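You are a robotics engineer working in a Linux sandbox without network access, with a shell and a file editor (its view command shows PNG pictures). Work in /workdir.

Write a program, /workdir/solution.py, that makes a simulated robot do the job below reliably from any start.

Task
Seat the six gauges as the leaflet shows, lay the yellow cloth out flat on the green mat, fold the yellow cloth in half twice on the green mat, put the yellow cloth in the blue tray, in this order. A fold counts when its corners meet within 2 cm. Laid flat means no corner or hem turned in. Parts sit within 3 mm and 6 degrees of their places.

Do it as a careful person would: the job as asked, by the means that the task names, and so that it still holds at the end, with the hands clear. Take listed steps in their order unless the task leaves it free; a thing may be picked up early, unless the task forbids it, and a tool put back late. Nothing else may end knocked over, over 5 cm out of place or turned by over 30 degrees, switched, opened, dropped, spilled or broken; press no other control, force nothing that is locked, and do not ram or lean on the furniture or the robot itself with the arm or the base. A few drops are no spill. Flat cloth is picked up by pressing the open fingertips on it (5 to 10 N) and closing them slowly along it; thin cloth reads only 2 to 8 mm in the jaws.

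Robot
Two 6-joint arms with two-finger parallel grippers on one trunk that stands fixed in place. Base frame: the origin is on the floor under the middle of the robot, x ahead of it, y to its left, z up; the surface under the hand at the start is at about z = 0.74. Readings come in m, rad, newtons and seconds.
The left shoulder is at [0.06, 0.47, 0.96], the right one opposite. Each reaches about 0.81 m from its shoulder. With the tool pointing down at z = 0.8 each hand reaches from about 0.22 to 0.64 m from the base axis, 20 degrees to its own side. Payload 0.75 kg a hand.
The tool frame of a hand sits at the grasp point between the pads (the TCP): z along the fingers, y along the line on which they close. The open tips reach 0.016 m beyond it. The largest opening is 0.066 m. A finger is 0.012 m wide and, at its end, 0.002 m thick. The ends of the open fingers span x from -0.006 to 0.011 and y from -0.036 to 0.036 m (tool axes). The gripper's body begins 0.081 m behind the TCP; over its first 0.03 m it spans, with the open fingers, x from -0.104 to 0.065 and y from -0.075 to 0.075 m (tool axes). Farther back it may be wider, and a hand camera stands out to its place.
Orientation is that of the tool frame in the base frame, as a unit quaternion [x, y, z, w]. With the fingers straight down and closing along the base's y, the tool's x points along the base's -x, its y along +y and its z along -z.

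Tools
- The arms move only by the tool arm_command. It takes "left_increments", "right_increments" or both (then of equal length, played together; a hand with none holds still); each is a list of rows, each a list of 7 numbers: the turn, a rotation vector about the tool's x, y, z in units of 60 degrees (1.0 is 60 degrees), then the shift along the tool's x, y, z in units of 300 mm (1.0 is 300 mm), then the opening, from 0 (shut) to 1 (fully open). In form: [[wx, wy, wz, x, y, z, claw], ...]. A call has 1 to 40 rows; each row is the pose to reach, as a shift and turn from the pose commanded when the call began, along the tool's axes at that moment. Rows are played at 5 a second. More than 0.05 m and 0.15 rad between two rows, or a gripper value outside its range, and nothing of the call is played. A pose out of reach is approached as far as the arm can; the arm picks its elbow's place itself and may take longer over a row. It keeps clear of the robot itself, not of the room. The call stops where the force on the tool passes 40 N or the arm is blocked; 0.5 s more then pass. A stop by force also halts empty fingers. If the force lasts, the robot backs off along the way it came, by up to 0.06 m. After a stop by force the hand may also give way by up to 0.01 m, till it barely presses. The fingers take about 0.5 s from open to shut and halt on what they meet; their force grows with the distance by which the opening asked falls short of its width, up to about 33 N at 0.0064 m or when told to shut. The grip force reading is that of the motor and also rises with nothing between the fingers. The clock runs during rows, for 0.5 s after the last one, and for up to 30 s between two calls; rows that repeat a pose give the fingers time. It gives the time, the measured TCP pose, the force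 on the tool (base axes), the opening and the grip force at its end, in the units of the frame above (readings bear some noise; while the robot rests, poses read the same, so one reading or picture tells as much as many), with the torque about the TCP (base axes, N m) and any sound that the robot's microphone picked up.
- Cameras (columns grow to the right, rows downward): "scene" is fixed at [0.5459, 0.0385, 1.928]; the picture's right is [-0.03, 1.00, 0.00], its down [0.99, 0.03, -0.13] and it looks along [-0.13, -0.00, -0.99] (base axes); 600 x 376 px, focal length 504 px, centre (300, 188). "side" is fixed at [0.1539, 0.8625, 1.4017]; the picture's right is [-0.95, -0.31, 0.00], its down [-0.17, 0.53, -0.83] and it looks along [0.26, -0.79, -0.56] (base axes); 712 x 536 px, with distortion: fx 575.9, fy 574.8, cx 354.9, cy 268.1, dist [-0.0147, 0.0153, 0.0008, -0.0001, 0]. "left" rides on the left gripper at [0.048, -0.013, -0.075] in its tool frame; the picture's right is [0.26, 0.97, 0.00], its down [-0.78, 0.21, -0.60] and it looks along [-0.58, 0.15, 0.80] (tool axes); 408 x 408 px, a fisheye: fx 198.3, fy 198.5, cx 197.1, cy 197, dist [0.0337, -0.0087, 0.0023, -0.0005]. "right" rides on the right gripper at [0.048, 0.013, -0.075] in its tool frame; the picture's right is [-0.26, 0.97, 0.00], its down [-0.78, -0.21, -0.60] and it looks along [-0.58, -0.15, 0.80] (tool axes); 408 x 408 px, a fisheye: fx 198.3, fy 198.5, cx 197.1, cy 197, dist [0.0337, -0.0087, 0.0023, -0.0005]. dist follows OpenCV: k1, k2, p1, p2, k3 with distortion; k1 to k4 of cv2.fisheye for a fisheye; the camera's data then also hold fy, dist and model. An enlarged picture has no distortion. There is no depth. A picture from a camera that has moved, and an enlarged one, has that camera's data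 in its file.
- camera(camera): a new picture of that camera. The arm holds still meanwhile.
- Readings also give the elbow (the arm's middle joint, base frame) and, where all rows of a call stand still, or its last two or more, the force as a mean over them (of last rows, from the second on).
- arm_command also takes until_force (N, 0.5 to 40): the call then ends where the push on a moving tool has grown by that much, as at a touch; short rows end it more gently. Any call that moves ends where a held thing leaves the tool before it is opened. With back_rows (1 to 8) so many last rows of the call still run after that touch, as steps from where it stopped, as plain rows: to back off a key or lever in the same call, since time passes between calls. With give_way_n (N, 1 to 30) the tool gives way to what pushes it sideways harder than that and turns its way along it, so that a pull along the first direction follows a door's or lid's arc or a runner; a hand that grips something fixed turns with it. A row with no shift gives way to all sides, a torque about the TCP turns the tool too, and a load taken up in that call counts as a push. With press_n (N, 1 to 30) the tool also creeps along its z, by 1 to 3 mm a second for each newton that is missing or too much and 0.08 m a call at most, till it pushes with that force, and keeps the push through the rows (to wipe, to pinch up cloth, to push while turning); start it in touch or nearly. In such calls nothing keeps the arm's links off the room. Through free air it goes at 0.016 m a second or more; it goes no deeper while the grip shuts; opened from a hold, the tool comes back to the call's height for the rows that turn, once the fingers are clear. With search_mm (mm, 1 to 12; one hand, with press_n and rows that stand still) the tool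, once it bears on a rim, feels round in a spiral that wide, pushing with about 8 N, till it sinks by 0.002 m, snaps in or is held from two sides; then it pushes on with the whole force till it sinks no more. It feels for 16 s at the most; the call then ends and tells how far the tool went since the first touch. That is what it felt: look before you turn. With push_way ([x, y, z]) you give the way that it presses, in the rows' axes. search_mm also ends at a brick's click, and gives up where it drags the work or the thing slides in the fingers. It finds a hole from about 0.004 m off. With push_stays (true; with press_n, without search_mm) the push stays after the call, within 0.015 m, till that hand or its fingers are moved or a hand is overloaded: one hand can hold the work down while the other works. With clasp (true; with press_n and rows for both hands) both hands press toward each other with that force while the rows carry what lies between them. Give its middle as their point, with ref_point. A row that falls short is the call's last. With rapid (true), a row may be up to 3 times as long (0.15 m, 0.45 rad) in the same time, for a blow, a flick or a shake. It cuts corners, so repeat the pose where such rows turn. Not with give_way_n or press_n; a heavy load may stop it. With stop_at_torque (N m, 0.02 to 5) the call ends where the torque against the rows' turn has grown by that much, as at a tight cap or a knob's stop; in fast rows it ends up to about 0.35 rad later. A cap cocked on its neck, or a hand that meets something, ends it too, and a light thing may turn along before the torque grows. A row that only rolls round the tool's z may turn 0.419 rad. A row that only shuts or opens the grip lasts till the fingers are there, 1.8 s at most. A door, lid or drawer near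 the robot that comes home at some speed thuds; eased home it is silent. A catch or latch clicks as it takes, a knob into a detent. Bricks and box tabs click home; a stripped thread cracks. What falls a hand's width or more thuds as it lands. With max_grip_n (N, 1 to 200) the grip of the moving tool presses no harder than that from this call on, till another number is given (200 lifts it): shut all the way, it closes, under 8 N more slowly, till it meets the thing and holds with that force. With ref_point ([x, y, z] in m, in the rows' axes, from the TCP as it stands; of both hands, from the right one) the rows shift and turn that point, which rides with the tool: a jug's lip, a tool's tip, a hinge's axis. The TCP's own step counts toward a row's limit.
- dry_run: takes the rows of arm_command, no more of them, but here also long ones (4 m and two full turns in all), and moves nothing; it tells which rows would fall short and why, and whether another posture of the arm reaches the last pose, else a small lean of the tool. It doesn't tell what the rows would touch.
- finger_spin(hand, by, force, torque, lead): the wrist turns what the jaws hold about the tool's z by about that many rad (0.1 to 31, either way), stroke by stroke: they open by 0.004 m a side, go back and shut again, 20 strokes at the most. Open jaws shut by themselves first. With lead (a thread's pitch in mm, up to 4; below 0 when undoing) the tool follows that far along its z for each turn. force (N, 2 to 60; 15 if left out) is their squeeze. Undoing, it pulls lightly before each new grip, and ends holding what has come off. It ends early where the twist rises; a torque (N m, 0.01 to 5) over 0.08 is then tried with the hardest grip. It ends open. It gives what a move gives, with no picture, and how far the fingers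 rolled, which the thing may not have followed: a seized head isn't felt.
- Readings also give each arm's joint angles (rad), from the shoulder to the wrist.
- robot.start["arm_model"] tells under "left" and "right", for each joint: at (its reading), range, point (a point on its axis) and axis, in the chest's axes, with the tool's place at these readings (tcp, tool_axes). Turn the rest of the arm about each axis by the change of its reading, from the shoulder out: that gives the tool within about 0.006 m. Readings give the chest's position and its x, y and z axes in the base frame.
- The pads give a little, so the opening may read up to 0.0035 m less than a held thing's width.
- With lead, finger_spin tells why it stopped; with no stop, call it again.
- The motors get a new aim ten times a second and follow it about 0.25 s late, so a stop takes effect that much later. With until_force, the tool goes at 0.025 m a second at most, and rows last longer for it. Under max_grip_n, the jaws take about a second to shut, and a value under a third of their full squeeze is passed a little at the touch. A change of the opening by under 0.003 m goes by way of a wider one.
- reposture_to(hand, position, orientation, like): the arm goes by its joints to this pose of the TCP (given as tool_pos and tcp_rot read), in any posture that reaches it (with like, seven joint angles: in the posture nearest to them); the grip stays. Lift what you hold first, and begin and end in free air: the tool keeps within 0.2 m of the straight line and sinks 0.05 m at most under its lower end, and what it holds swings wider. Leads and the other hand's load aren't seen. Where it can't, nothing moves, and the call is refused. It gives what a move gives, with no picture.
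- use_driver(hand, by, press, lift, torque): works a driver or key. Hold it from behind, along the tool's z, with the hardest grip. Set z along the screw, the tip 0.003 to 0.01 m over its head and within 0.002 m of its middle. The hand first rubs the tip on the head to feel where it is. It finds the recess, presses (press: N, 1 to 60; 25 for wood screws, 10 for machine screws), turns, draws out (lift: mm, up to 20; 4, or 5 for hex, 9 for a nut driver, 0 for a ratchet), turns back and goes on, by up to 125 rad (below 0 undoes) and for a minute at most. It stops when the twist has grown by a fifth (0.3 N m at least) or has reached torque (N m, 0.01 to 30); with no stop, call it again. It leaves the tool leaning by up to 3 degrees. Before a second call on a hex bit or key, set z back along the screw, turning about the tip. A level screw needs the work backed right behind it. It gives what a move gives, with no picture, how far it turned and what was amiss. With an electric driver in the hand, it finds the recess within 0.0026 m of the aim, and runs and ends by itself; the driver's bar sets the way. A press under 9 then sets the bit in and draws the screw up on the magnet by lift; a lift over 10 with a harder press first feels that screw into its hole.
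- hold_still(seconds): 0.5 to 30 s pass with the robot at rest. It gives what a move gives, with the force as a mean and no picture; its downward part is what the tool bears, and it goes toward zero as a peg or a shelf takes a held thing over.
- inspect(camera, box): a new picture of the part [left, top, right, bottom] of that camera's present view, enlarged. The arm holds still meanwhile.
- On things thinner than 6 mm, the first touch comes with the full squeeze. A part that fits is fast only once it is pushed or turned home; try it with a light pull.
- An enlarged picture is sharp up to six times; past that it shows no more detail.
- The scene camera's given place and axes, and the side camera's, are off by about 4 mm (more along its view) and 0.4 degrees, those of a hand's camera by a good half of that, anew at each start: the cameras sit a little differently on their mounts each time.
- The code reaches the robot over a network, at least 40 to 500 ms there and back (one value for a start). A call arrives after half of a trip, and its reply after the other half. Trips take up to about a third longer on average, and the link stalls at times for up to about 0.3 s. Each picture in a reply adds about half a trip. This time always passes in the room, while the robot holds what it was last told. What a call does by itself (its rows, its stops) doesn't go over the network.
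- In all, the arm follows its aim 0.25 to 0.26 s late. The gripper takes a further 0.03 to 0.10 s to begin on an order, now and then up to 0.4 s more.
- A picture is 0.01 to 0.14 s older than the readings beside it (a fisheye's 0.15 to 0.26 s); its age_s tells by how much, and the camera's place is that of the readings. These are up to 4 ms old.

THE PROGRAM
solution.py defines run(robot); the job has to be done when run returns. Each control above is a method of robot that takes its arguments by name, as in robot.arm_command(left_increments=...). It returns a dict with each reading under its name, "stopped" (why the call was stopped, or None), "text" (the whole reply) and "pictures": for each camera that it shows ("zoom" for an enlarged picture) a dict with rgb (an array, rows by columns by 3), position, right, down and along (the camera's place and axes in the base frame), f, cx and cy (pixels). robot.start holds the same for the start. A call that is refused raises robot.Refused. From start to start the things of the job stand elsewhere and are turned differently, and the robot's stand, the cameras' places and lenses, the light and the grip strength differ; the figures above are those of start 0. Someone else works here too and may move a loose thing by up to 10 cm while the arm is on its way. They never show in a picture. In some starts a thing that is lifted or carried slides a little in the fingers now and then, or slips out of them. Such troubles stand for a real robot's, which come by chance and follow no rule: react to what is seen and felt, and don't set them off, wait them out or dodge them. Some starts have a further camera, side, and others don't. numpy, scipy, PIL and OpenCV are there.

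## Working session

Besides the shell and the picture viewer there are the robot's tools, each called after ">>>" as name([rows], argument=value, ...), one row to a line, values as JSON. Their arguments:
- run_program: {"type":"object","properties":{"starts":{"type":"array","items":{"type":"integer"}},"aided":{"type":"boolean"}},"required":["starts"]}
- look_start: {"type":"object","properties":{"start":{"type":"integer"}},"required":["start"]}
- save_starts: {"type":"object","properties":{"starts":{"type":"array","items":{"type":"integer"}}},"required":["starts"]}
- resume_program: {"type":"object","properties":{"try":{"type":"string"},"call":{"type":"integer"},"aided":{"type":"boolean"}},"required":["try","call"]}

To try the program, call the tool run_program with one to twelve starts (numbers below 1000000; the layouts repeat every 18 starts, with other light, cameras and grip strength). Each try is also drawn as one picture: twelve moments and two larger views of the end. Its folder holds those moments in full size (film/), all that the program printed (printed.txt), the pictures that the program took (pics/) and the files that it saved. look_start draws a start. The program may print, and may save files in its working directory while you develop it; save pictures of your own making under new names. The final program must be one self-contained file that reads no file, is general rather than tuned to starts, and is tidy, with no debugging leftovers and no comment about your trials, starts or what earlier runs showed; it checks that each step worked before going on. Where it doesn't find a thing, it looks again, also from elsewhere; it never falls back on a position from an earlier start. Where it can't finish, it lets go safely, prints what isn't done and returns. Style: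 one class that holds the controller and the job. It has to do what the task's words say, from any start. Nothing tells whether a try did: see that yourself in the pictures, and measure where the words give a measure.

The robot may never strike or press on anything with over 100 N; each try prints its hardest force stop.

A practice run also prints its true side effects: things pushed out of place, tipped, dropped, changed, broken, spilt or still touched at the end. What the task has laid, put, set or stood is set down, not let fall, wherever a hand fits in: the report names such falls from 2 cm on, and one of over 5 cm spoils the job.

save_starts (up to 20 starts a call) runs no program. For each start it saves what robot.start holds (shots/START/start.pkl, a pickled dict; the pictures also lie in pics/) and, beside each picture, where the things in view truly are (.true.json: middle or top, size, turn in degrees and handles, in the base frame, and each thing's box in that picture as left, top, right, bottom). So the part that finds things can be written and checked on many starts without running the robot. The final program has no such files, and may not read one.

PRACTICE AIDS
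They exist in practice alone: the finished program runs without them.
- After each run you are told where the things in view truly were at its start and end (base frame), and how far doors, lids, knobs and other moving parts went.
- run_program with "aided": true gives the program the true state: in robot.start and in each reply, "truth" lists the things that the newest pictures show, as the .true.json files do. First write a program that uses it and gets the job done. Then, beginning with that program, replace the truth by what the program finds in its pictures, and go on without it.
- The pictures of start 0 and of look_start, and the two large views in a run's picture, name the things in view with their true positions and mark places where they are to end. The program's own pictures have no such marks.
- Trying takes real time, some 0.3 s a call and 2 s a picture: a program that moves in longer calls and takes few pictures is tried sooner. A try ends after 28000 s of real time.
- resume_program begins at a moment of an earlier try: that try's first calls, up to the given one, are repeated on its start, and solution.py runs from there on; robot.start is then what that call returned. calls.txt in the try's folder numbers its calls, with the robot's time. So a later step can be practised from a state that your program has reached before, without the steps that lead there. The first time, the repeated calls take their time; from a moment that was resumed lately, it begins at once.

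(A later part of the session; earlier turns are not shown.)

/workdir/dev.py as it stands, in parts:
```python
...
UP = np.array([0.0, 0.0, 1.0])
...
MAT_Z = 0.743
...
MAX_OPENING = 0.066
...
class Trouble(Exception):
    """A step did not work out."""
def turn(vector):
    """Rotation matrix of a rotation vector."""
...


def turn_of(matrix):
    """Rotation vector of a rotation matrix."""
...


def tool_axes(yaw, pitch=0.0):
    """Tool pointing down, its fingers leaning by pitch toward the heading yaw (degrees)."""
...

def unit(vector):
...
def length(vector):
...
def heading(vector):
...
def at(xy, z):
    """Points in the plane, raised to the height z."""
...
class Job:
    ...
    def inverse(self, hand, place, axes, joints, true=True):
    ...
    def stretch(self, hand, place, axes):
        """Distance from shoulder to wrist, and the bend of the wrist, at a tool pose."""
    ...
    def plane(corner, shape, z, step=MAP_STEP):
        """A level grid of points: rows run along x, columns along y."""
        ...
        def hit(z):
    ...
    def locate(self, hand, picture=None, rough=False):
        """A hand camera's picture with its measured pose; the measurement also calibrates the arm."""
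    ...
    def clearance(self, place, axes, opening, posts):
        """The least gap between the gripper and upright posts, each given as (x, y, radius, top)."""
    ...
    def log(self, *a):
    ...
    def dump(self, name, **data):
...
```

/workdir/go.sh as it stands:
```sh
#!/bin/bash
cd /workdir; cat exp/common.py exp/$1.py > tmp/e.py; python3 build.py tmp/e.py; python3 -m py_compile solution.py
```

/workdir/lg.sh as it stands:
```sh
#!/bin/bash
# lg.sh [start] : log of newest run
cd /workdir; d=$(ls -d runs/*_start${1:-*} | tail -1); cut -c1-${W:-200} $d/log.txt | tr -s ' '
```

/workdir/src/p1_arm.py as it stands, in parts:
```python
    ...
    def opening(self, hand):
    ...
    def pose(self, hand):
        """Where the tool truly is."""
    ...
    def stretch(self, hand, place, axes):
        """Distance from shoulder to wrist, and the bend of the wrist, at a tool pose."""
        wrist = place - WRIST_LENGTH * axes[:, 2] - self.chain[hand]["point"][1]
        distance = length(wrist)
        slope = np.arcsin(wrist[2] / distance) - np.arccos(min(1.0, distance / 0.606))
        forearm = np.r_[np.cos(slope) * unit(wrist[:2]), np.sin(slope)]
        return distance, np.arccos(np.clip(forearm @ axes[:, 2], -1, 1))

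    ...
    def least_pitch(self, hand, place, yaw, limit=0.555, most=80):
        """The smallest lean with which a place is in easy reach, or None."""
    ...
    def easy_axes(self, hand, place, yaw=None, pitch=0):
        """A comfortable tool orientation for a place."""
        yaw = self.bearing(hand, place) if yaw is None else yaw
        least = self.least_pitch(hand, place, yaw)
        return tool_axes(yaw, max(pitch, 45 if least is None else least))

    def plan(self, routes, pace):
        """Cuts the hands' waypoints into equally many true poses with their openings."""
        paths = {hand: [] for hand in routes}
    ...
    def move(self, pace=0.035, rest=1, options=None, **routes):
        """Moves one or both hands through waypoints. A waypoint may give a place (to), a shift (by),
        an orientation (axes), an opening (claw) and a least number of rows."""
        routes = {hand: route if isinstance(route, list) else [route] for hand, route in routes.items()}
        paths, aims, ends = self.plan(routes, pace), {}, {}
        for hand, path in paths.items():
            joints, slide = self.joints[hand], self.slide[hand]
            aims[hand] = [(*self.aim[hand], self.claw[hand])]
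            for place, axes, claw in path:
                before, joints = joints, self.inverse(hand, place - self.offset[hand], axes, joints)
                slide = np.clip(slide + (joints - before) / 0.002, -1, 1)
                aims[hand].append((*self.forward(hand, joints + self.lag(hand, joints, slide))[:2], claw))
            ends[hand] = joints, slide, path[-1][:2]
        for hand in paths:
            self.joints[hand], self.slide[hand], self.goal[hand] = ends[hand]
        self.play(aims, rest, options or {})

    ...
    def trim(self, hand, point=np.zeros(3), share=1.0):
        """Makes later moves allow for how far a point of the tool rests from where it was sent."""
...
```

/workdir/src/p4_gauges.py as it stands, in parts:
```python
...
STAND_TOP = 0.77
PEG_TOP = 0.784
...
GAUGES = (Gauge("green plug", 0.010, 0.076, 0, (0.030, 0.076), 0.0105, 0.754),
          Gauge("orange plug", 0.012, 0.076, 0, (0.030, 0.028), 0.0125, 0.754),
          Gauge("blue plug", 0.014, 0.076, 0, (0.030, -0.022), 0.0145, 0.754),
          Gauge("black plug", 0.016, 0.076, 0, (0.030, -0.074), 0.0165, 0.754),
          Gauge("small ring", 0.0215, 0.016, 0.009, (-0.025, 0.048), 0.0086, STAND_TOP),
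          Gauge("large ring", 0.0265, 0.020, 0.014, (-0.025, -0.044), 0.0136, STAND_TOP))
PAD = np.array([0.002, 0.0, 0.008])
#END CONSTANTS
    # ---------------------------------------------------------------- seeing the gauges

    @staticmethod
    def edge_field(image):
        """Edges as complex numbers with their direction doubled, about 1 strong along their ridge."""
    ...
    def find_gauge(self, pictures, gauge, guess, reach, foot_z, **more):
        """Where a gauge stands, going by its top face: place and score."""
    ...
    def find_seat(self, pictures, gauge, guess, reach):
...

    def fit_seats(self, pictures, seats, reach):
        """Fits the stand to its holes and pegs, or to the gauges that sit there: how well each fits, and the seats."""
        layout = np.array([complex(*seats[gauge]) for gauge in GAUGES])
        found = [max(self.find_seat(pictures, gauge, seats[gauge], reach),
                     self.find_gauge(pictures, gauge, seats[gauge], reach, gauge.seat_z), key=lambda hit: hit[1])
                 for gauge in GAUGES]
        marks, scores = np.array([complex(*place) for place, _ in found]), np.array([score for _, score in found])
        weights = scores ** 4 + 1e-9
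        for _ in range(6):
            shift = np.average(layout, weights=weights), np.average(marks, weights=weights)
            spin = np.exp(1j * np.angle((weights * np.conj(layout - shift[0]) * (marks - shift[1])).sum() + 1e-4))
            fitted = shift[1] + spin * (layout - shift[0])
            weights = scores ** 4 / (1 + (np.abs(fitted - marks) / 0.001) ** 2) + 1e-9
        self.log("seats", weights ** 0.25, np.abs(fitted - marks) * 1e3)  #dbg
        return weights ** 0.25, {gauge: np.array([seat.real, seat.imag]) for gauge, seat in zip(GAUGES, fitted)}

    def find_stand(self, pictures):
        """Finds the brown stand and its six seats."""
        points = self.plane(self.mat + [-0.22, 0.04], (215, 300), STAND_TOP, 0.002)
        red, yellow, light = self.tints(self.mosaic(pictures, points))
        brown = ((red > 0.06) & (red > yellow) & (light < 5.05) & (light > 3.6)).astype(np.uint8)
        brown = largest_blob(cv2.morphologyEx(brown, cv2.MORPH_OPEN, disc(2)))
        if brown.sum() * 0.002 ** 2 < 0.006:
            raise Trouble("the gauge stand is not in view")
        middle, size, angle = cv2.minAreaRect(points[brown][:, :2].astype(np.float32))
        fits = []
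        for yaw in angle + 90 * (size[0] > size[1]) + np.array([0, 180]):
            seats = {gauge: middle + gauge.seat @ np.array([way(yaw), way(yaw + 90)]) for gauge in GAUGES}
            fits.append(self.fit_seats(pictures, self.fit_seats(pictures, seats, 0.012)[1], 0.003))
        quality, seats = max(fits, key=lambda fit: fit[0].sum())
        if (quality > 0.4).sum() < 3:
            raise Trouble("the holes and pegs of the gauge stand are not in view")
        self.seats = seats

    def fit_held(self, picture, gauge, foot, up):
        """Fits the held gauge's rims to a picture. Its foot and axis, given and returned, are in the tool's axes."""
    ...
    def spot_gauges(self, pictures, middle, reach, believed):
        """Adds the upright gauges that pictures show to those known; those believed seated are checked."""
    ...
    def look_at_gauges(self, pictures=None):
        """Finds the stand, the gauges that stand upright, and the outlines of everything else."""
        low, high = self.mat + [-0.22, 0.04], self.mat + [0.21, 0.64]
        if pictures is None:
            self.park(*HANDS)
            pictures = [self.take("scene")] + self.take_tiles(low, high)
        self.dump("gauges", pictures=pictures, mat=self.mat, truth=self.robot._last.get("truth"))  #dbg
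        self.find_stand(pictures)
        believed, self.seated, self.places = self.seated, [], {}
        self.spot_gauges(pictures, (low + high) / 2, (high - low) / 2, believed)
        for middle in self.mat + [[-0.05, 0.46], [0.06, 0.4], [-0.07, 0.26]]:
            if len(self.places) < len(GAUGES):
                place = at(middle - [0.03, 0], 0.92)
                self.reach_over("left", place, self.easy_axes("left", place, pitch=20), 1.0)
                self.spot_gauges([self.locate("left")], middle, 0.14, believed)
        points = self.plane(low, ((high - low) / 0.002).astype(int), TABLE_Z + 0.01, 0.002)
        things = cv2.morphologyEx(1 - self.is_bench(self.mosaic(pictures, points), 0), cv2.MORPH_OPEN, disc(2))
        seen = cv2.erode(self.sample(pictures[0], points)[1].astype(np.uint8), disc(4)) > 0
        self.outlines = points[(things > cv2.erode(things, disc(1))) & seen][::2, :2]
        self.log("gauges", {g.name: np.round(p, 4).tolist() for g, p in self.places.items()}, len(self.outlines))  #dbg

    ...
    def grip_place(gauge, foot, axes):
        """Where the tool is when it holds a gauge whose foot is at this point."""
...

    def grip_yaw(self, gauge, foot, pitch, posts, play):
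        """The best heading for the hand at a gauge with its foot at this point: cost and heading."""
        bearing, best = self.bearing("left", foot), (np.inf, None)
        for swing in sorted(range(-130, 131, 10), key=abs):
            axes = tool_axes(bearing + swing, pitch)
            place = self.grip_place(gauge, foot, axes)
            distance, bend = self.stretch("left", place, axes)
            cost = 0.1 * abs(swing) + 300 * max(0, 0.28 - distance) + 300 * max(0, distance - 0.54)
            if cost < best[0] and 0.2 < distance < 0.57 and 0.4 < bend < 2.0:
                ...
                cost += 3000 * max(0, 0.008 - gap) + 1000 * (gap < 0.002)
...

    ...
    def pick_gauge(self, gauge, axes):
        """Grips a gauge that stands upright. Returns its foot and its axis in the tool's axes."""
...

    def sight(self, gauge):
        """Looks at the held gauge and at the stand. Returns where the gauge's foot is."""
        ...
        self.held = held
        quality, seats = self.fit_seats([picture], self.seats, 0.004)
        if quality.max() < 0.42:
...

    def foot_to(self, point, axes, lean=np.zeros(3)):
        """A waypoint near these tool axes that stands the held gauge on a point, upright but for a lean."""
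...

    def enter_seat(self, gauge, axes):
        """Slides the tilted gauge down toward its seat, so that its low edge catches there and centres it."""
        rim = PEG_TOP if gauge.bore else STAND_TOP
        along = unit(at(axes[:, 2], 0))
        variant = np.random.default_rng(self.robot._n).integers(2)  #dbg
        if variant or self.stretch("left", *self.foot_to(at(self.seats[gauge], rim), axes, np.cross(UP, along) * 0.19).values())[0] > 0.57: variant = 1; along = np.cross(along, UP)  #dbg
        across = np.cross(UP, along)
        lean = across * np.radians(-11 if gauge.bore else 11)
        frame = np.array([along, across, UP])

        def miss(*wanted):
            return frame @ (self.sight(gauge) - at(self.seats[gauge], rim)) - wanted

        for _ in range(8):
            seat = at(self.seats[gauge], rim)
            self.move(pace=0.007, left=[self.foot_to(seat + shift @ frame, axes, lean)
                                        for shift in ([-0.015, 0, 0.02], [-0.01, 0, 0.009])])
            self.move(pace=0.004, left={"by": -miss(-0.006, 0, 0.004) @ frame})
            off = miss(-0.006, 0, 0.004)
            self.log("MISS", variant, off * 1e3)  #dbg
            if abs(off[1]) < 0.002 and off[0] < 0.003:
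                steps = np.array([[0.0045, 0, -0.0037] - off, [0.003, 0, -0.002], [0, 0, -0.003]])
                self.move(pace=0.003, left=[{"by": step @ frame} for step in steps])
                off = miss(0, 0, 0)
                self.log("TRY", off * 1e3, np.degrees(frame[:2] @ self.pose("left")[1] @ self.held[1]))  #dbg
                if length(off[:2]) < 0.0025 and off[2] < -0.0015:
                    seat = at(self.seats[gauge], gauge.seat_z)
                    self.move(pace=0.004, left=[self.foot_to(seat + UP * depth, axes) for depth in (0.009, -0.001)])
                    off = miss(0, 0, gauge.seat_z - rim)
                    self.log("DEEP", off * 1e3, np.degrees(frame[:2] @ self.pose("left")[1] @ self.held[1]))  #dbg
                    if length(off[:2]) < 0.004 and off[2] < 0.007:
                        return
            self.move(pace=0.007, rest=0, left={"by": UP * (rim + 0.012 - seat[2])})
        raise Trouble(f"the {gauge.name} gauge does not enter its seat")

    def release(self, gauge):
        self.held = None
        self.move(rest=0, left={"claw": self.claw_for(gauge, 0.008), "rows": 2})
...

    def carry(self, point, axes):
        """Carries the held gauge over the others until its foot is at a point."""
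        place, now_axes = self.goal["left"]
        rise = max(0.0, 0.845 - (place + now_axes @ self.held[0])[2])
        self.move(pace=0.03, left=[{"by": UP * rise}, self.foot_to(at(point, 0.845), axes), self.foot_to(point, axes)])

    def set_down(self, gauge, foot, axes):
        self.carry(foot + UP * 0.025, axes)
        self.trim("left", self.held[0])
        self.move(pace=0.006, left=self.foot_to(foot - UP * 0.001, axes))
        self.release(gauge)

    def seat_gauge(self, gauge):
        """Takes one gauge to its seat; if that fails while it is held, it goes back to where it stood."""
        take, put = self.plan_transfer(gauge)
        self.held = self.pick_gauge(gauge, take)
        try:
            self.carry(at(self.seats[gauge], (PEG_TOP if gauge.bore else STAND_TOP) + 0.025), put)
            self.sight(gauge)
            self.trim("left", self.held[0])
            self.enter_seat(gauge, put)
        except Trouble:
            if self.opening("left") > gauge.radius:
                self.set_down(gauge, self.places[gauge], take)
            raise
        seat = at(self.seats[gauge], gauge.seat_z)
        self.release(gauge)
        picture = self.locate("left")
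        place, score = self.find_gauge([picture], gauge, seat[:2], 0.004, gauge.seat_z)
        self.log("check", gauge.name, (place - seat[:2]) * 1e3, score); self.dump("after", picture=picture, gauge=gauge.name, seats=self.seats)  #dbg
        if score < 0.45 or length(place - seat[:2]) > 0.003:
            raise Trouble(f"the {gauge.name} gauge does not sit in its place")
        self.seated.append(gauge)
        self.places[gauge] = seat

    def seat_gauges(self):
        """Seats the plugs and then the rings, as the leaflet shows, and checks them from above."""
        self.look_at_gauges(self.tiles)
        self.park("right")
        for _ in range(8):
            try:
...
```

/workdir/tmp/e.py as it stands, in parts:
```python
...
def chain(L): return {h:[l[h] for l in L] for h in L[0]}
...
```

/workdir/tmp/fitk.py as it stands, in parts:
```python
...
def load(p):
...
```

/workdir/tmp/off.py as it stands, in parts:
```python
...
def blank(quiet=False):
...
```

View /workdir/tmp/sheet.png

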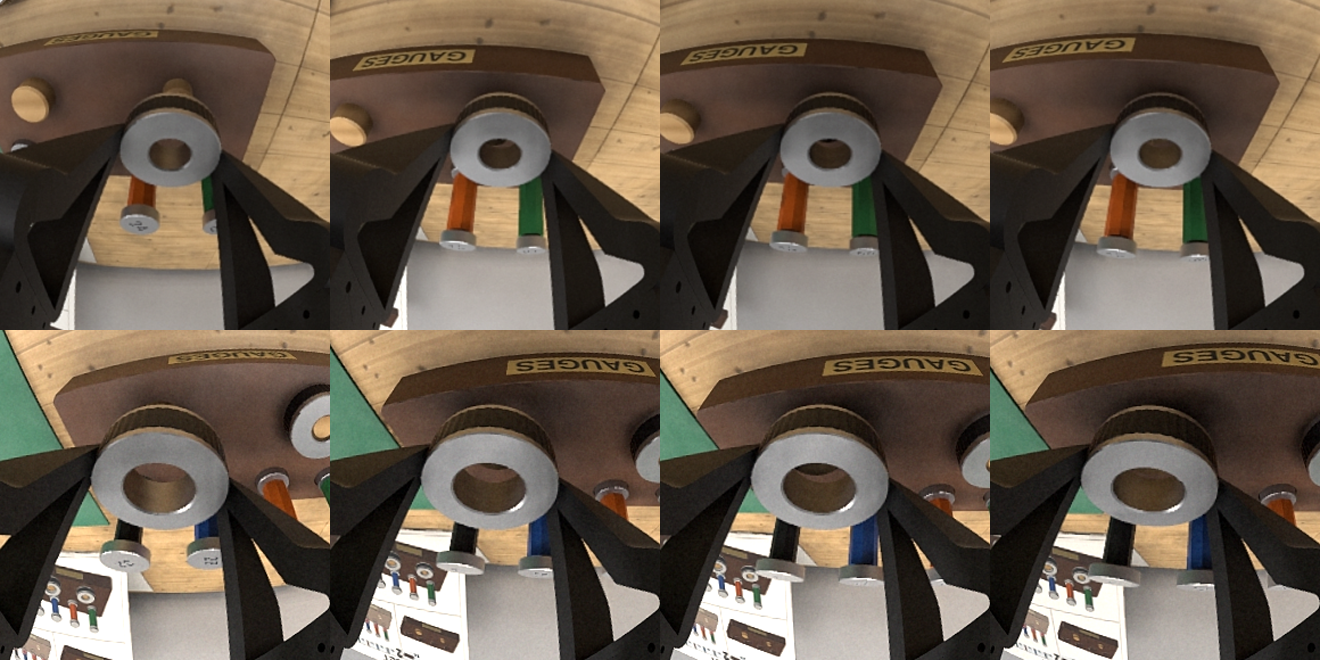

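```bash
cd /workdir && W=170 ./lg.sh 38 | grep -E "plan|SIGHT|TRY|held|mv|TROUB" | awk '/TROUBLE the green plug gauge does/{exit} {print}' | tail -16 | cut -c1-150; W=170 ./lg.sh 38 | grep plan; echo; W=190 ./lg.sh 24 | grep -E "plan|SIGHT|TRY|held|mv|TROUB" | awk '{print} /TROUBLE a pose/{exit}' | tail -26 | cut -c1-170; W=150 ./lg.sh 27 | grep -E "check|DEEP" | tail -2
```

```text
[c71 t99 w108] mv 6 l:[0.564,0.267,0.85] e[3.8,-4.0,4.0] F[8,-4,9] w19.0 g33.1
[c72 t99 w109] held green plug [-0.096 0. -0.0069] [-0.7162 0.1862] 0.553
[c72 t99 w109] SIGHT [ 4.4 -3.6 0.7] [-2.6 -9.2] 0.553 0.73
[c72 t99 w109] TRY [1.9 5.4 0.7] [9.5 0.9]
[c73 t101 w111] mv 2 l:[0.561,0.268,0.854] e[0.5,-3.4,-4.0] F[0,1,-11] w19.0 g32.7
[c74 t103 w112] mv 6 l:[0.563,0.276,0.856] e[0.7,-2.9,-1.7] F[5,-2,5] w19.0 g32.5
[c75 t103 w113] held green plug [ 0.144 -0.024 0.0549] [1.4324 0.6818] 0.4993
[c75 t103 w113] SIGHT [6.8 5.3 6.8] [-5.2 -9.1] 0.4993 0.8111
[c76 t105 w114] mv 3 l:[0.558,0.277,0.85] e[0.5,-2.5,-4.8] F[21,-10,-7] w19.0 g33.0
[c77 t105 w116] held green plug [ 0.068 -0.0171 -0.232 ] [-0.3438 -0.6724] 0.5007
[c77 t105 w116] SIGHT [0.4 7.2 1. ] [ -4.3 -10. ] 0.5007 0.8341
[c78 t107 w117] mv 2 l:[0.558,0.276,0.86] e[0.1,-3.2,-6.6] F[0,0,-11] w19.0 g33.3
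[c79 t111 w120] mv 17 l:[0.308,0.08,0.847] e[3.5,-2.3,1.9] F[1,-3,6] w19.0 g33.1
[c80 t113 w121] mv 6 l:[0.303,0.081,0.822] e[-1.2,-0.3,2.7] F[0,0,10] w19.0 g32.8
[c81 t115 w122] mv 2 l:[0.303,0.081,0.821] e[-0.8,-0.8,1.7] F[2,-3,7] w27.8 g0.0
[c82 t117 w123] mv 5 l:[0.301,0.084,0.868] e[-2.8,1.7,-1.3] F[-1,0,-10] w27.8 g0.0
[c19 t26 w31] plan green plug 4.2 14 -57.81 -20.3

[c224 t411 w384] SIGHT [-11. 2.2 24.1] [-9. 4.7] 0.5107 0.5395
[c225 t414 w387] mv 7 l:[0.503,0.272,0.819] e[-0.5,0.5,10.4] F[-10,5,6] w52.4 g32.7
[c226 t414 w388] held large ring [0. 0.0331 0. ] [ 0. -0.2456] 0.5241
[c226 t414 w388] SIGHT [-5.2 3.2 14.5] [-8.7 4.5] 0.5241 0.5609
[c227 t418 w391] mv 9 l:[0.512,0.267,0.802] e[1.7,-0.5,12.6] F[-14,8,11] w52.4 g32.9
[c228 t418 w393] held large ring [-0.336 -0.0743 -0.4109] [-8.3 -2.1] 0.4212
[c228 t418 w393] SIGHT [-1.1 -2.7 -1.4] [-0.6459 0.1063] 0.4212 0.5158
[c228 t418 w393] TRY [ 0.1 -2.9 -1.4] [-0.7073 -0.0376]
[c229 t421 w395] mv 2 l:[0.512,0.265,0.81] e[2.2,-2.2,9.1] F[14,-7,-14] w52.4 g32.8
[c230 t424 w397] mv 7 l:[0.502,0.273,0.822] e[0.2,-1.7,9.8] F[-10,7,6] w52.4 g32.5
[c231 t424 w398] held large ring [-0.7469 0.0331 1.1509] [ 0.2848 -0.0344] 0.5251
[c231 t424 w398] SIGHT [-3.6 5.1 18.2] [-11.1 4.4] 0.5251 0.5392
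[c232 t427 w400] mv 5 l:[0.501,0.268,0.809] e[1.2,-4.1,11.5] F[-6,4,6] w52.4 g32.7
[c233 t427 w402] held large ring [ 0.096 -0.032 -0.096] [-0.275 0.2063] 0.5288
[c233 t427 w402] SIGHT [-7.3 -2.1 6. ] [-11.1 4.8] 0.5288 0.495
[c234 t430 w404] mv 2 l:[0.499,0.268,0.817] e[-0.7,-4.0,7.1] F[13,-6,-16] w52.4 g32.9
[c235 t432 w405] mv 6 l:[0.502,0.273,0.822] e[0.8,-1.7,10.1] F[-10,5,6] w52.4 g32.3
[c236 t432 w407] held large ring [0. 0.048 0. ] [ 0.1375 -0.1375] 0.5079
[c236 t432 w407] SIGHT [-7.1 2.5 19.1] [-11.4 4.4] 0.5079 0.527
[c237 t435 w409] mv 5 l:[0.503,0.273,0.807] e[0.0,-2.0,10.0] F[-11,6,6] w52.4 g32.7
[c238 t435 w410] held large ring [ 0. -0.016 0. ] [0. 0.] 0.5324
[c238 t435 w410] SIGHT [-5.8 2. 3.5] [-11.2 4.3] 0.5324 0.4615
[c239 t438 w412] mv 6 l:[0.511,0.268,0.802] e[0.9,-3.7,12.8] F[-16,6,11] w52.5 g33.1
[c240 t438 w414] held large ring [-1.3486 -0.1657 0.8857] [-8.9 -1.4] 0.433
[c241 t442 w416] mv 10 l:[0.502,0.273,0.874] e[72.2,-12.4,89.6] F[14,-7,-13] w52.5 g33.0 left hand out of reach, approached as far as the arm can: row 4 (row 4: joint 4 a
[c241 t442 w416] TROUBLE a pose is out of reach
[c105 t162 w168] DEEP [-2.4 -0.3 0.4] [1.342 0.9237]
[c108 t167 w172] check small ring [-3.3 0.5] 0.741
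```

```bash
cd /workdir && python3 - <<'EOF'
import pickle,numpy as np,glob
for d in sorted(glob.glob('runs/02[56]_start*')):
    f=open(d+'/calls.pkl','rb'); Q=[]
    while True:
        try: r=pickle.load(f)
        except EOFError: break
        if r['h']=='left': Q.append(r['q'])
    Q=np.array(Q); print(d,len(Q),'max|j4|',np.abs(Q[:,3]).max().round(2),'min j5',Q[:,4].min().round(2),'first flip',np.flatnonzero(np.abs(Q[:,3])>2)[:1])
    if 'start24' in d and '026' in d:
        i=np.flatnonzero(np.abs(Q[:,3])>2)[0]; print(Q[i-5:i+3].round(2))
EOF
W=150 ./lg.sh 24 | grep -E "plan|TROUB|gauges" | cut -c1-110
```

```text
runs/025_start21 25 max|j4| 0.15 min j5 0.54 first flip []
runs/025_start23 72 max|j4| 0.5 min j5 0.44 first flip []
runs/025_start24 68 max|j4| 0.36 min j5 0.39 first flip []
runs/025_start27 136 max|j4| 0.65 min j5 0.36 first flip []
runs/025_start30 74 max|j4| 0.45 min j5 0.35 first flip []
runs/025_start35 145 max|j4| 1.45 min j5 0.38 first flip []
runs/025_start38 128 max|j4| 0.52 min j5 0.37 first flip []
runs/025_start44 145 max|j4| 0.72 min j5 0.28 first flip []
runs/026_start21 93 max|j4| 0.59 min j5 0.36 first flip []
runs/026_start24 160 max|j4| 3.07 min j5 0.0 first flip [127]
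[[ 0.48  0.4   2.03 -0.66  0.06  0.55]
 [ 0.48  0.38  2.07 -0.8   0.03  0.7 ]
 [ 0.47  0.42  2.05 -1.01  0.01  0.91]
 [ 0.47  0.48  2.   -1.36  0.01  1.27]
 [ 0.48  0.46  2.01 -1.72  0.02  1.63]
 [ 0.48  0.42  2.16 -3.06  0.28  2.98]
 [ 0.49  0.46  2.16 -3.07  0.33  2.99]
 [ 0.49  0.44  2.17 -3.06  0.3   2.99]]
runs/026_start27 97 max|j4| 0.35 min j5 0.29 first flip []
runs/026_start35 143 max|j4| 1.9 min j5 0.09 first flip []
runs/026_start38 84 max|j4| 0.42 min j5 0.61 first flip []
runs/026_start44 110 max|j4| 0.68 min j5 0.37 first flip []
[c19 t26 w28] dump gauges
[c19 t26 w31] gauges {'large ring': [0.4326, 0.283, 0.74], 'small ring': [0.4236, 0.3583, 0.74], 'black plug':
[c20 t32 w34] plan green plug 16.58 14 -135.9 -9.308
[c42 t74 w72] plan orange plug 4.2 14 -45.11 -14.43
[c59 t107 w104] plan blue plug 4.694 14 -7.127 -19.72
[c76 t140 w133] plan black plug 7.829 14 -39.35 -44.82
[c107 t196 w187] plan small ring 8.2 14 -57.08 -13.98
[c130 t241 w232] TROUBLE the gauge stand is no longer where it stood
[c136 t246 w238] dump gauges
[c138 t254 w243] gauges {'orange plug': [0.5689, 0.3385, 0.754], 'blue plug': [0.5688, 0.2885, 0.754], 'black 
[c138 t254 w243] plan small ring 8.2 14 -56.87 -13.79
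[c152 t284 w268] TROUBLE the gauge stand is no longer where it stood
[c158 t288 w274] dump gauges
[c160 t296 w279] gauges {'orange plug': [0.5689, 0.3386, 0.754], 'blue plug': [0.5688, 0.2886, 0.754], 'black 
[c160 t296 w279] plan small ring 7.2 14 -46.92 -13.79
[c165 t308 w287] TROUBLE stopped in row 9 (left hand): the held thing left the tool; the commanded pose is now
[c171 t313 w293] dump gauges
[c173 t321 w298] gauges {'orange plug': [0.5689, 0.3385, 0.754], 'blue plug': [0.5688, 0.2885, 0.754], 'black 
[c173 t321 w298] plan small ring 7.2 14 -46.24 -13.79
[c190 t353 w327] plan large ring 5.389 14 -36.65 -24.14
[c241 t442 w416] TROUBLE a pose is out of reach
[c249 t451 w424] dump gauges
[c255 t466 w435] gauges {'orange plug': [0.5705, 0.3384, 0.754], 'blue plug': [0.5708, 0.2884, 0.754], 'black 
[c255 t466 w435] TROUBLE the large ring gauge is not in view
[c261 t471 w439] dump gauges
[c267 t486 w450] gauges {'orange plug': [0.5705, 0.3384, 0.754], 'blue plug': [0.5708, 0.2884, 0.754], 'black 
[c267 t486 w450] TROUBLE the large ring gauge is not in view
[c273 t491 w455] dump gauges
[c279 t506 w466] gauges {'orange plug': [0.5705, 0.3384, 0.754], 'blue plug': [0.5708, 0.2884, 0.754], 'black 
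[c279 t506 w466] TROUBLE the large ring gauge is not in view
[c285 t512 w471] dump gauges
[c291 t527 w482] gauges {'orange plug': [0.5705, 0.3384, 0.754], 'blue plug': [0.5708, 0.2884, 0.754], 'black 
[c291 t527 w482] TROUBLE the large ring gauge is not in view
[c297 t532 w487] dump gauges
[c303 t547 w498] gauges {'orange plug': [0.5705, 0.3384, 0.754], 'blue plug': [0.5708, 0.2884, 0.754], 'black 
[c303 t547 w498] TROUBLE end not all gauges could be seated
```

```bash
cd /workdir && python3 - <<'EOF'
import sys; sys.path.insert(0,'/workdir/tmp')
from off import *
j=blank()
c=j.chain['left']; np.set_printoptions(precision=4,suppress=True)
q=np.array([0,0,np.pi/2,0,0,0.])
print(c['point'],c['axis'],c['at'],c['tcp'])
for x,z,p in [(0.3,0.8,0),(0.35,0.8,10),(0.45,0.8,0),(0.52,0.8,14),(0.52,0.8,25),(0.6,0.8,14),(0.66,0.83,30),(0.7,0.76,42),(0.5,1.1,40),(0.4,1.1,0)]:
    P=np.array([x,0.47,z]); A=tool_axes(0,p); q=c['at'].copy(); 
    for t in np.linspace(0,1,10)[1:]: q=j.inverse('left',c['tcp']+t*(P-c['tcp']),c['axes']@turn(t*turn_of(c['axes'].T@A)),q,true=False)
    print(x,z,p,np.round(j.stretch('left',P,A),3),q.round(2))
EOF
```

```text
[[0.0599 0.47   0.9118]
 [0.0599 0.47   0.9598]
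 [0.1283 0.3869 1.2461]
 [0.2555 0.2326 1.2421]
 [0.319  0.1554 1.2402]
 [0.3183 0.1564 1.1354]] [[ 0.      0.     -1.    ]
 [ 0.7719  0.6358  0.    ]
 [ 0.7719  0.6358  0.    ]
 [-0.6357  0.7717  0.0198]
 [ 0.7719  0.6358  0.0006]
 [ 0.0069 -0.0094  0.9999]] [ 0.8817  0.1635  1.427  -0.0007  1.5626  0.8807] [0.3177 0.1573 1.0404]
0.3 0.8 0 [0.243 0.579] [-0.    0.07  2.51  0.    0.56 -0.  ]
0.35 0.8 10 [0.258 0.41 ] [ 0.    0.12  2.46  0.    0.39 -0.  ]
0.45 0.8 0 [0.392 0.807] [ 0.    0.42  1.93 -0.    0.8  -0.  ]
0.52 0.8 14 [0.413 0.589] [-0.    0.48  1.84 -0.    0.58 -0.  ]
0.52 0.8 25 [0.376 0.29 ] [-0.    0.43  2.    0.    0.28 -0.  ]
0.6 0.8 14 [0.493 0.775] [ 0.    0.69  1.44 -0.    0.77 -0.  ]
0.66 0.83 30 [0.502 0.539] [-0.    0.7   1.38 -0.    0.53 -0.  ]
0.7 0.76 42 [0.509 0.163] [-0.    0.91  1.34  0.    0.16 -0.  ]
0.5 1.1 40 [0.428 0.841] [-0.   -0.16  1.77 -0.    0.83 -0.  ]
0.4 1.1 0 [0.481 1.703] [ 0.   -0.06  1.5  -0.    1.7  -0.  ]
```

```bash
cd /workdir && python3 - <<'EOF'
p=open('src/p1_arm.py').read()
p=p.replace('''        """Distance from shoulder to wrist, and the bend of the wrist, at a tool pose."""''','''        """Distance from shoulder to wrist, and the wrist's bend (below 0 if upward), at a tool pose."""''')
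p=p.replace('''        return distance, np.arccos(np.clip(forearm @ axes[:, 2], -1, 1))''','''        under = np.r_[np.sin(slope) * unit(wrist[:2]), -np.cos(slope)]
        return distance, np.copysign(np.arccos(np.clip(forearm @ axes[:, 2], -1, 1)), under @ axes[:, 2])''')
p=p.replace('''        least = self.least_pitch(hand, place, yaw)
        return tool_axes(yaw, max(pitch, 45 if least is None else least))''','''        least = self.least_pitch(hand, place, yaw)
        least = 45 if least is None else least
        while pitch > least and self.stretch(hand, place, tool_axes(yaw, pitch))[1] < 0.4:
            pitch -= 2
        return tool_axes(yaw, max(pitch, least))''')
p=p.replace('''                slide = np.clip(slide + (joints - before) / 0.002, -1, 1)
''','''                if abs(joints[3]) > max(2.3, abs(before[3])):
                    raise Trouble(f"the {hand} wrist would have to flip")
                slide = np.clip(slide + (joints - before) / 0.002, -1, 1)
''')
open('src/p1_arm.py','w').write(p)

p=open('src/p4_gauges.py').read()
p=p.replace("PAD = np.array([0.002, 0.0, 0.008])\n","PAD = np.array([0.002, 0.0, 0.008])\nENTRY_LEAN = 10\n")
old=p[p.index('    def fit_seats'):p.index('    def find_stand')]
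new='''    def fit_seats(self, pictures, seats, reach, renew=False):
        """Fits the stand to its holes and pegs, or to the gauges that sit there: how well each fits, and the seats.
        With renew, those that show clearly are taken just as seen."""
        layout = np.array([complex(*seats[gauge]) for gauge in GAUGES])
        found = [max(self.find_seat(pictures, gauge, seats[gauge], reach),
                     self.find_gauge(pictures, gauge, seats[gauge], reach, gauge.seat_z), key=lambda hit: hit[1])
                 for gauge in GAUGES]
        marks, scores = np.array([complex(*place) for place, _ in found]), np.array([score for _, score in found])
        weights = scores ** 4 + 1e-9
        for _ in range(6):
            shift = np.average(layout, weights=weights), np.average(marks, weights=weights)
            spin = np.exp(1j * np.angle((weights * np.conj(layout - shift[0]) * (marks - shift[1])).sum() + 1e-4))
            fitted = shift[1] + spin * (layout - shift[0])
            weights = scores ** 4 / (1 + (np.abs(fitted - marks) / 0.001) ** 2) + 1e-9
        self.log("seats", weights ** 0.25, np.abs(fitted - marks) * 1e3)  #dbg
        if renew:
            fitted = np.where((scores > 0.45) & (np.abs(fitted - marks) < 0.0025), marks, fitted)
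        return weights ** 0.25, {gauge: np.array([seat.real, seat.imag]) for gauge, seat in zip(GAUGES, fitted)}

'''
p=p.replace(old,new)
p=p.replace('''        for middle in self.mat + [[-0.05, 0.46], [0.06, 0.4], [-0.07, 0.26]]:''','''        for middle in self.mat + [[0.06, 0.34], [-0.05, 0.46], [-0.07, 0.26]]:''')
p=p.replace('''                self.spot_gauges([self.locate("left")], middle, 0.14, believed)''','''                self.spot_gauges([self.locate("left")], middle, 0.14, GAUGES)''')

old=p[p.index('    def grip_yaw'):p.index('    @staticmethod\n    def claw_for')]
new='''    def grip_yaw(self, gauge, foot, pitch, posts, play, lean=0):
        """The best heading for the hand at a gauge with its foot at this point: cost and heading."""
        bearing, best = self.bearing("left", foot), (np.inf, None)
        for swing in sorted(range(-130, 131, 10), key=abs):
            axes, leant = (tool_axes(bearing + swing, pitch - more) for more in (0, lean))
            place = self.grip_place(gauge, foot, axes)
            distances, bends = np.array([self.stretch("left", place, axes), self.stretch("left", place, leant)]).T
            cost = 0.1 * abs(swing) + 300 * max(0, 0.28 - distances.min()) + 300 * max(0, distances.max() - 0.53)
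            cost += 30 * max(0, 0.55 - bends.min())
            if cost < best[0] and 0.2 < distances.min() and distances.max() < 0.57 and 0.3 < bends.min() and bends.max() < 2:
                gap = self.clearance(place, axes, min(MAX_OPENING, 2 * gauge.radius + play), posts)
                cost += 3000 * max(0, 0.008 - gap) + 1000 * (gap < 0.002)
                best = min(best, (cost, bearing + swing))
        return best

    def plan_transfer(self, gauge):
        """Orientations of the hand for taking a gauge and for seating it, with the same lean."""
        if gauge not in self.places:
            raise Trouble(f"the {gauge.name} gauge is not in view")
        posts, plans = self.posts(but=gauge), []
        seat, lean = at(self.seats[gauge], gauge.seat_z), -ENTRY_LEAN if gauge.bore else ENTRY_LEAN
        for pitch in range(2, 47, 4):
            take = self.grip_yaw(gauge, self.places[gauge], pitch, posts, 0.016)
            put = self.grip_yaw(gauge, seat, pitch, posts[posts[:, 3] > STAND_TOP], 0.006, lean)
            plans.append((take[0] + put[0] + 0.3 * abs(pitch - 14), pitch, take[1], put[1]))
        cost, pitch, take, put = min(plans)
        self.log("plan", gauge.name, cost, pitch, take, put)  #dbg
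        if not np.isfinite(cost):
            raise Trouble(f"the {gauge.name} gauge is out of reach")
        return tool_axes(take, pitch), tool_axes(put, pitch)

'''
p=p.replace(old,new)
p=p.replace('''    def sight(self, gauge):''','''    def sight(self, gauge, renew=False):''').replace("self.fit_seats([picture], self.seats, 0.004)","self.fit_seats([picture], self.seats, 0.005, renew)")

old=p[p.index('    def enter_seat'):p.index('    def release')]
new='''    def enter_seat(self, gauge, axes):
        """Slides the tilted gauge outward and down to its seat, where its low edge catches and centres it."""
        rim = PEG_TOP if gauge.bore else STAND_TOP
        ahead = unit(at(axes[:, 2], 0))
        frame = np.array([ahead, np.cross(UP, ahead), UP])
        lean = frame[1] * np.radians(-ENTRY_LEAN if gauge.bore else ENTRY_LEAN)

        def miss(*wanted):
            return frame @ (self.sight(gauge) - at(self.seats[gauge], rim)) - wanted

        for number, aside in enumerate([0, 0, 0.0008, -0.0008, 0, 0.0015, -0.0015]):
            if number % 4 == 0:
                self.carry(at(self.seats[gauge] - 0.01 * ahead[:2], rim + 0.042), axes)
                self.sight(gauge, renew=True)
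                self.trim("left", self.held[0])
            seat = at(self.seats[gauge], rim)
            self.move(pace=0.007, left=[self.foot_to(seat + shift @ frame, axes, lean)
                                        for shift in ([-0.018, aside, 0.022], [-0.012, aside, 0.011])])
            self.move(pace=0.004, left={"by": -miss(-0.006, aside, 0.004) @ frame})
            off = miss(-0.006, aside, 0.004)
            self.log("MISS", 0, off * 1e3)  #dbg
            if abs(off[1]) < 0.0018 and off[0] < 0.003:
                steps = np.array([[0.0045, 0, -0.0037] - off, [0.003, 0, -0.002], [0, 0, -0.003]])
                self.move(pace=0.003, left=[{"by": step @ frame} for step in steps])
                off = miss(0, 0, 0)
                self.log("TRY", off * 1e3, np.degrees(frame[:2] @ self.pose("left")[1] @ self.held[1]))  #dbg
                if length(off[:2]) < 0.003 and off[2] < -0.002:
                    seat = at(self.seats[gauge], gauge.seat_z)
                    self.move(pace=0.004, left=[self.foot_to(seat + UP * depth, axes) for depth in (0.009, -0.001)])
                    off = miss(0, 0, gauge.seat_z - rim)
                    self.log("DEEP", off * 1e3, np.degrees(frame[:2] @ self.pose("left")[1] @ self.held[1]))  #dbg
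                    if length(off[:2]) < 0.004 and off[2] < 0.006:
                        return
            self.move(pace=0.007, rest=0, left={"by": UP * (rim + 0.016 - seat[2])})
        raise Trouble(f"the {gauge.name} gauge does not enter its seat")

'''
p=p.replace(old,new)
old=p[p.index('    def carry'):p.index('    def seat_gauges')]
new='''    def carry(self, point, axes):
        """Carries the held gauge, over the others if it is far, until its foot is at a point."""
        place, now_axes = self.goal["left"]
        foot = place + now_axes @ self.held[0]
        route = [{"by": UP * max(0.0, 0.845 - foot[2])}, self.foot_to(at(point, 0.845), axes)]
        self.move(pace=0.03, left=route * int(length((point - foot)[:2]) > 0.03) + [self.foot_to(point, axes)])

    def set_down(self, gauge, axes):
        """Stands the held gauge on a free place near the mat's corner."""
        posts = self.posts(but=gauge)
        spots = self.plane(self.mat + [-0.15, 0.04], (4, 5), MAT_Z, 0.03).reshape(-1, 3)
        room = (length(spots[:, None, :2] - posts[:, :2]) - posts[:, 2]).min(1)
        foot = spots[np.argmax(np.minimum(room, 0.07) + 0.1 * spots[:, 1])]
        pitch = np.degrees(np.arccos(-axes[2, 2]))
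        axes = tool_axes(self.grip_yaw(gauge, foot, pitch, posts, 0.008)[1] or self.bearing("left", foot), pitch)
        self.carry(foot + UP * 0.025, axes)
        self.held = self.fit_held(self.locate("left"), gauge, *self.held)[:2]
        self.trim("left", self.held[0])
        self.move(pace=0.006, left=self.foot_to(foot - UP * 0.002, axes))
        self.release(gauge)

    def seat_gauge(self, gauge):
        """Takes one gauge to its seat; if that fails while it is held, it is set down again."""
        take, put = self.plan_transfer(gauge)
        self.held = self.pick_gauge(gauge, take)
        try:
            self.enter_seat(gauge, put)
        except Trouble:
            if self.opening("left") > gauge.radius:
                self.set_down(gauge, take)
            raise
        self.release(gauge)
        picture = self.locate("left")
        self.seats = self.fit_seats([picture], self.seats, 0.005)[1]
        place, score = self.find_gauge([picture], gauge, self.seats[gauge], 0.005, gauge.seat_z)
        self.log("check", gauge.name, (place - self.seats[gauge]) * 1e3, score); self.dump("after", picture=picture, gauge=gauge.name, seats=self.seats)  #dbg
        if score < 0.42 or length(place - self.seats[gauge]) > 0.004:
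            raise Trouble(f"the {gauge.name} gauge does not sit in its place")
        self.seated.append(gauge)
        self.places[gauge] = at(self.seats[gauge], gauge.seat_z)

'''
p=p.replace(old,new)
open('src/p4_gauges.py','w').write(p)
EOF
./go.sh e11; cat > tmp/plans.py <<'EOF'
import sys; sys.path.insert(0,'/workdir/tmp')
from off import *
j=blank(True)
for n in range(18):
    T={}
    for f in glob.glob(f'/workdir/shots/{n}/pics/*.true.json'):
        d=json.load(open(f)); d=d['things'] if 'things' in d else d
        for t in (d if isinstance(d,list) else d.values()):
            if isinstance(t,dict) and 'name' in t: T[t['name']]=t
    m=np.array(T['green mat']['top'][:2]); j.mat=m; j.mat_yaw=0
    j.seats={g:m+[0.075,0.335]+g.seat for g in GAUGES}
    j.places={g:at(T[g.name+' gauge']['middle'][:2],0.74) for g in GAUGES if g.name+' gauge' in T}
    j.outlines=np.array([m+[0.075+x,0.335+y] for x in np.linspace(-.056,.056,12) for y in np.linspace(-.104,.104,21) if abs(x)>0.055 or abs(y)>0.1])
    out=[]; j.log=lambda *a: out.append(f"{a[2]:.0f}/{a[3]}")
    for g in GAUGES:
        try: j.plan_transfer(g)
        except Trouble as e: out.append('X')
        j.places[g]=at(j.seats[g],g.seat_z)
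    print(n,m,out)
EOF
time python3 tmp/plans.py
```

```text
Traceback (most recent call last):
  File "/workdir/tmp/plans.py", line 12, in <module>
    j.places={g:at(T[g.name+' gauge']['middle'][:2],0.74) for g in GAUGES if g.name+' gauge' in T}
                   ~~~~~~~~~~~~~~~~~~^^^^^^^^^^
KeyError: 'middle'

real	0m0.434s
user	0m0.569s
sys	0m0.049s
```

```bash
cd /workdir && head -c 700 shots/0/pics/000_scene.true.json; echo; sed -i "s/T\[g.name+' gauge'\]\['middle'\]/(T[g.name+' gauge'].get('middle') or T[g.name+' gauge'].get('at'))/; s/T\[t\['name'\]\]=t/T.setdefault(t['name'],{}).update(t)/" tmp/plans.py; time python3 tmp/plans.py
```

```text
{"time_s": 0.0, "things": [{"name": "green plug gauge", "centre": [0.396, 0.455, 0.778], "size": [0.02, 0.02, 0.076], "yaw": 117.0, "tilt": 0, "foot_top_z": [0.74, 0.816], "box": [473, 188, 494, 201]}, {"name": "orange plug gauge", "centre": [0.449, 0.182, 0.778], "size": [0.024, 0.024, 0.076], "yaw": -88.0, "tilt": 0, "foot_top_z": [0.74, 0.816], "box": [357, 207, 372, 220]}, {"name": "blue plug gauge", "centre": [0.429, 0.287, 0.778], "size": [0.028, 0.028, 0.076], "yaw": 132.0, "tilt": 0, "foot_top_z": [0.74, 0.816], "box": [401, 199, 420, 214]}, {"name": "black plug gauge", "centre": [0.367, 0.279, 0.778], "size": [0.032, 0.032, 0.076], "yaw": -102.0, "tilt": 0, "foot_top_z": [0.74, 0.81Traceback (most recent call last):
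  File "/workdir/tmp/plans.py", line 12, in <module>
    j.places={g:at((T[g.name+' gauge'].get('middle') or T[g.name+' gauge'].get('at'))[:2],0.74) for g in GAUGES if g.name+' gauge' in T}
                   ~~~~~~~~~~~~~~~~~~~~~~~~~~~~~~~~~~~~~~~~~~~~~~~~~~~~~~~~~~~~~~~~~~^^^^
TypeError: 'NoneType' object is not subscriptable

real	0m0.482s
user	0m0.623s
sys	0m0.047s
```

```bash
cd /workdir && sed -i "s/\.get('at'))/.get('centre'))/; s/T\['green mat'\]\['top'\]/(T['green mat'].get('top') or T['green mat'].get('centre'))/" tmp/plans.py; time python3 tmp/plans.py
```

```text
0 [ 0.461 -0.03 ] ['1/10', '0/14', '1/14', '9/22', '3/6', '4/6']
1 [0.511 0.02 ] ['6/18', '8/22', '8/22', '11/26', '5/2', '4/10']
2 [ 0.461 -0.13 ] ['0/14', '8/18', '11/26', '15/38', '3/6', '2/10']
3 [ 0.511 -0.08 ] ['8/26', '9/26', '14/30', '17/46', '4/2', '1/14']
4 [ 0.561 -0.03 ] ['13/34', '16/42', '18/46', '22/46', '1/14', '3/14']
5 [0.461 0.07 ] ['1/10', '10/14', '0/14', '13/14', '11/2', '4/2']
6 [ 0.461 -0.03 ] ['13/14', '1/10', '4/14', '9/22', '4/2', '2/6']
7 [ 0.511 -0.08 ] ['8/26', '10/26', '12/34', '17/46', '2/6', '1/10']
8 [ 0.511 -0.03 ] ['4/18', '6/22', '12/26', '13/34', '2/6', '2/6']
9 [ 0.461 -0.03 ] ['2/10', '2/10', '2/14', '16/22', '3/6', '5/2']
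10 [ 0.561 -0.03 ] ['14/34', '16/42', '18/46', '22/46', '2/10', '3/14']
11 [ 0.461 -0.08 ] ['1/10', '0/14', '8/18', '10/26', '8/2', '2/10']
12 [0.511 0.02 ] ['11/22', '7/22', '8/26', '11/26', '2/6', '2/6']
13 [ 0.511 -0.08 ] ['8/26', '11/26', '12/34', '17/46', '2/6', '5/10']
14 [0.511 0.02 ] ['9/18', '5/18', '8/22', '11/26', '2/6', '3/6']
15 [ 0.461 -0.03 ] ['1/10', '11/14', '3/14', '10/22', '5/2', '2/6']
16 [0.511 0.02 ] ['10/18', '6/22', '8/26', '10/26', '6/2', '4/2']
17 [ 0.561 -0.03 ] ['13/34', '16/34', '18/34', '22/46', '2/10', '3/14']
real	0m12.647s
user	0m12.622s
sys	0m0.212s
```

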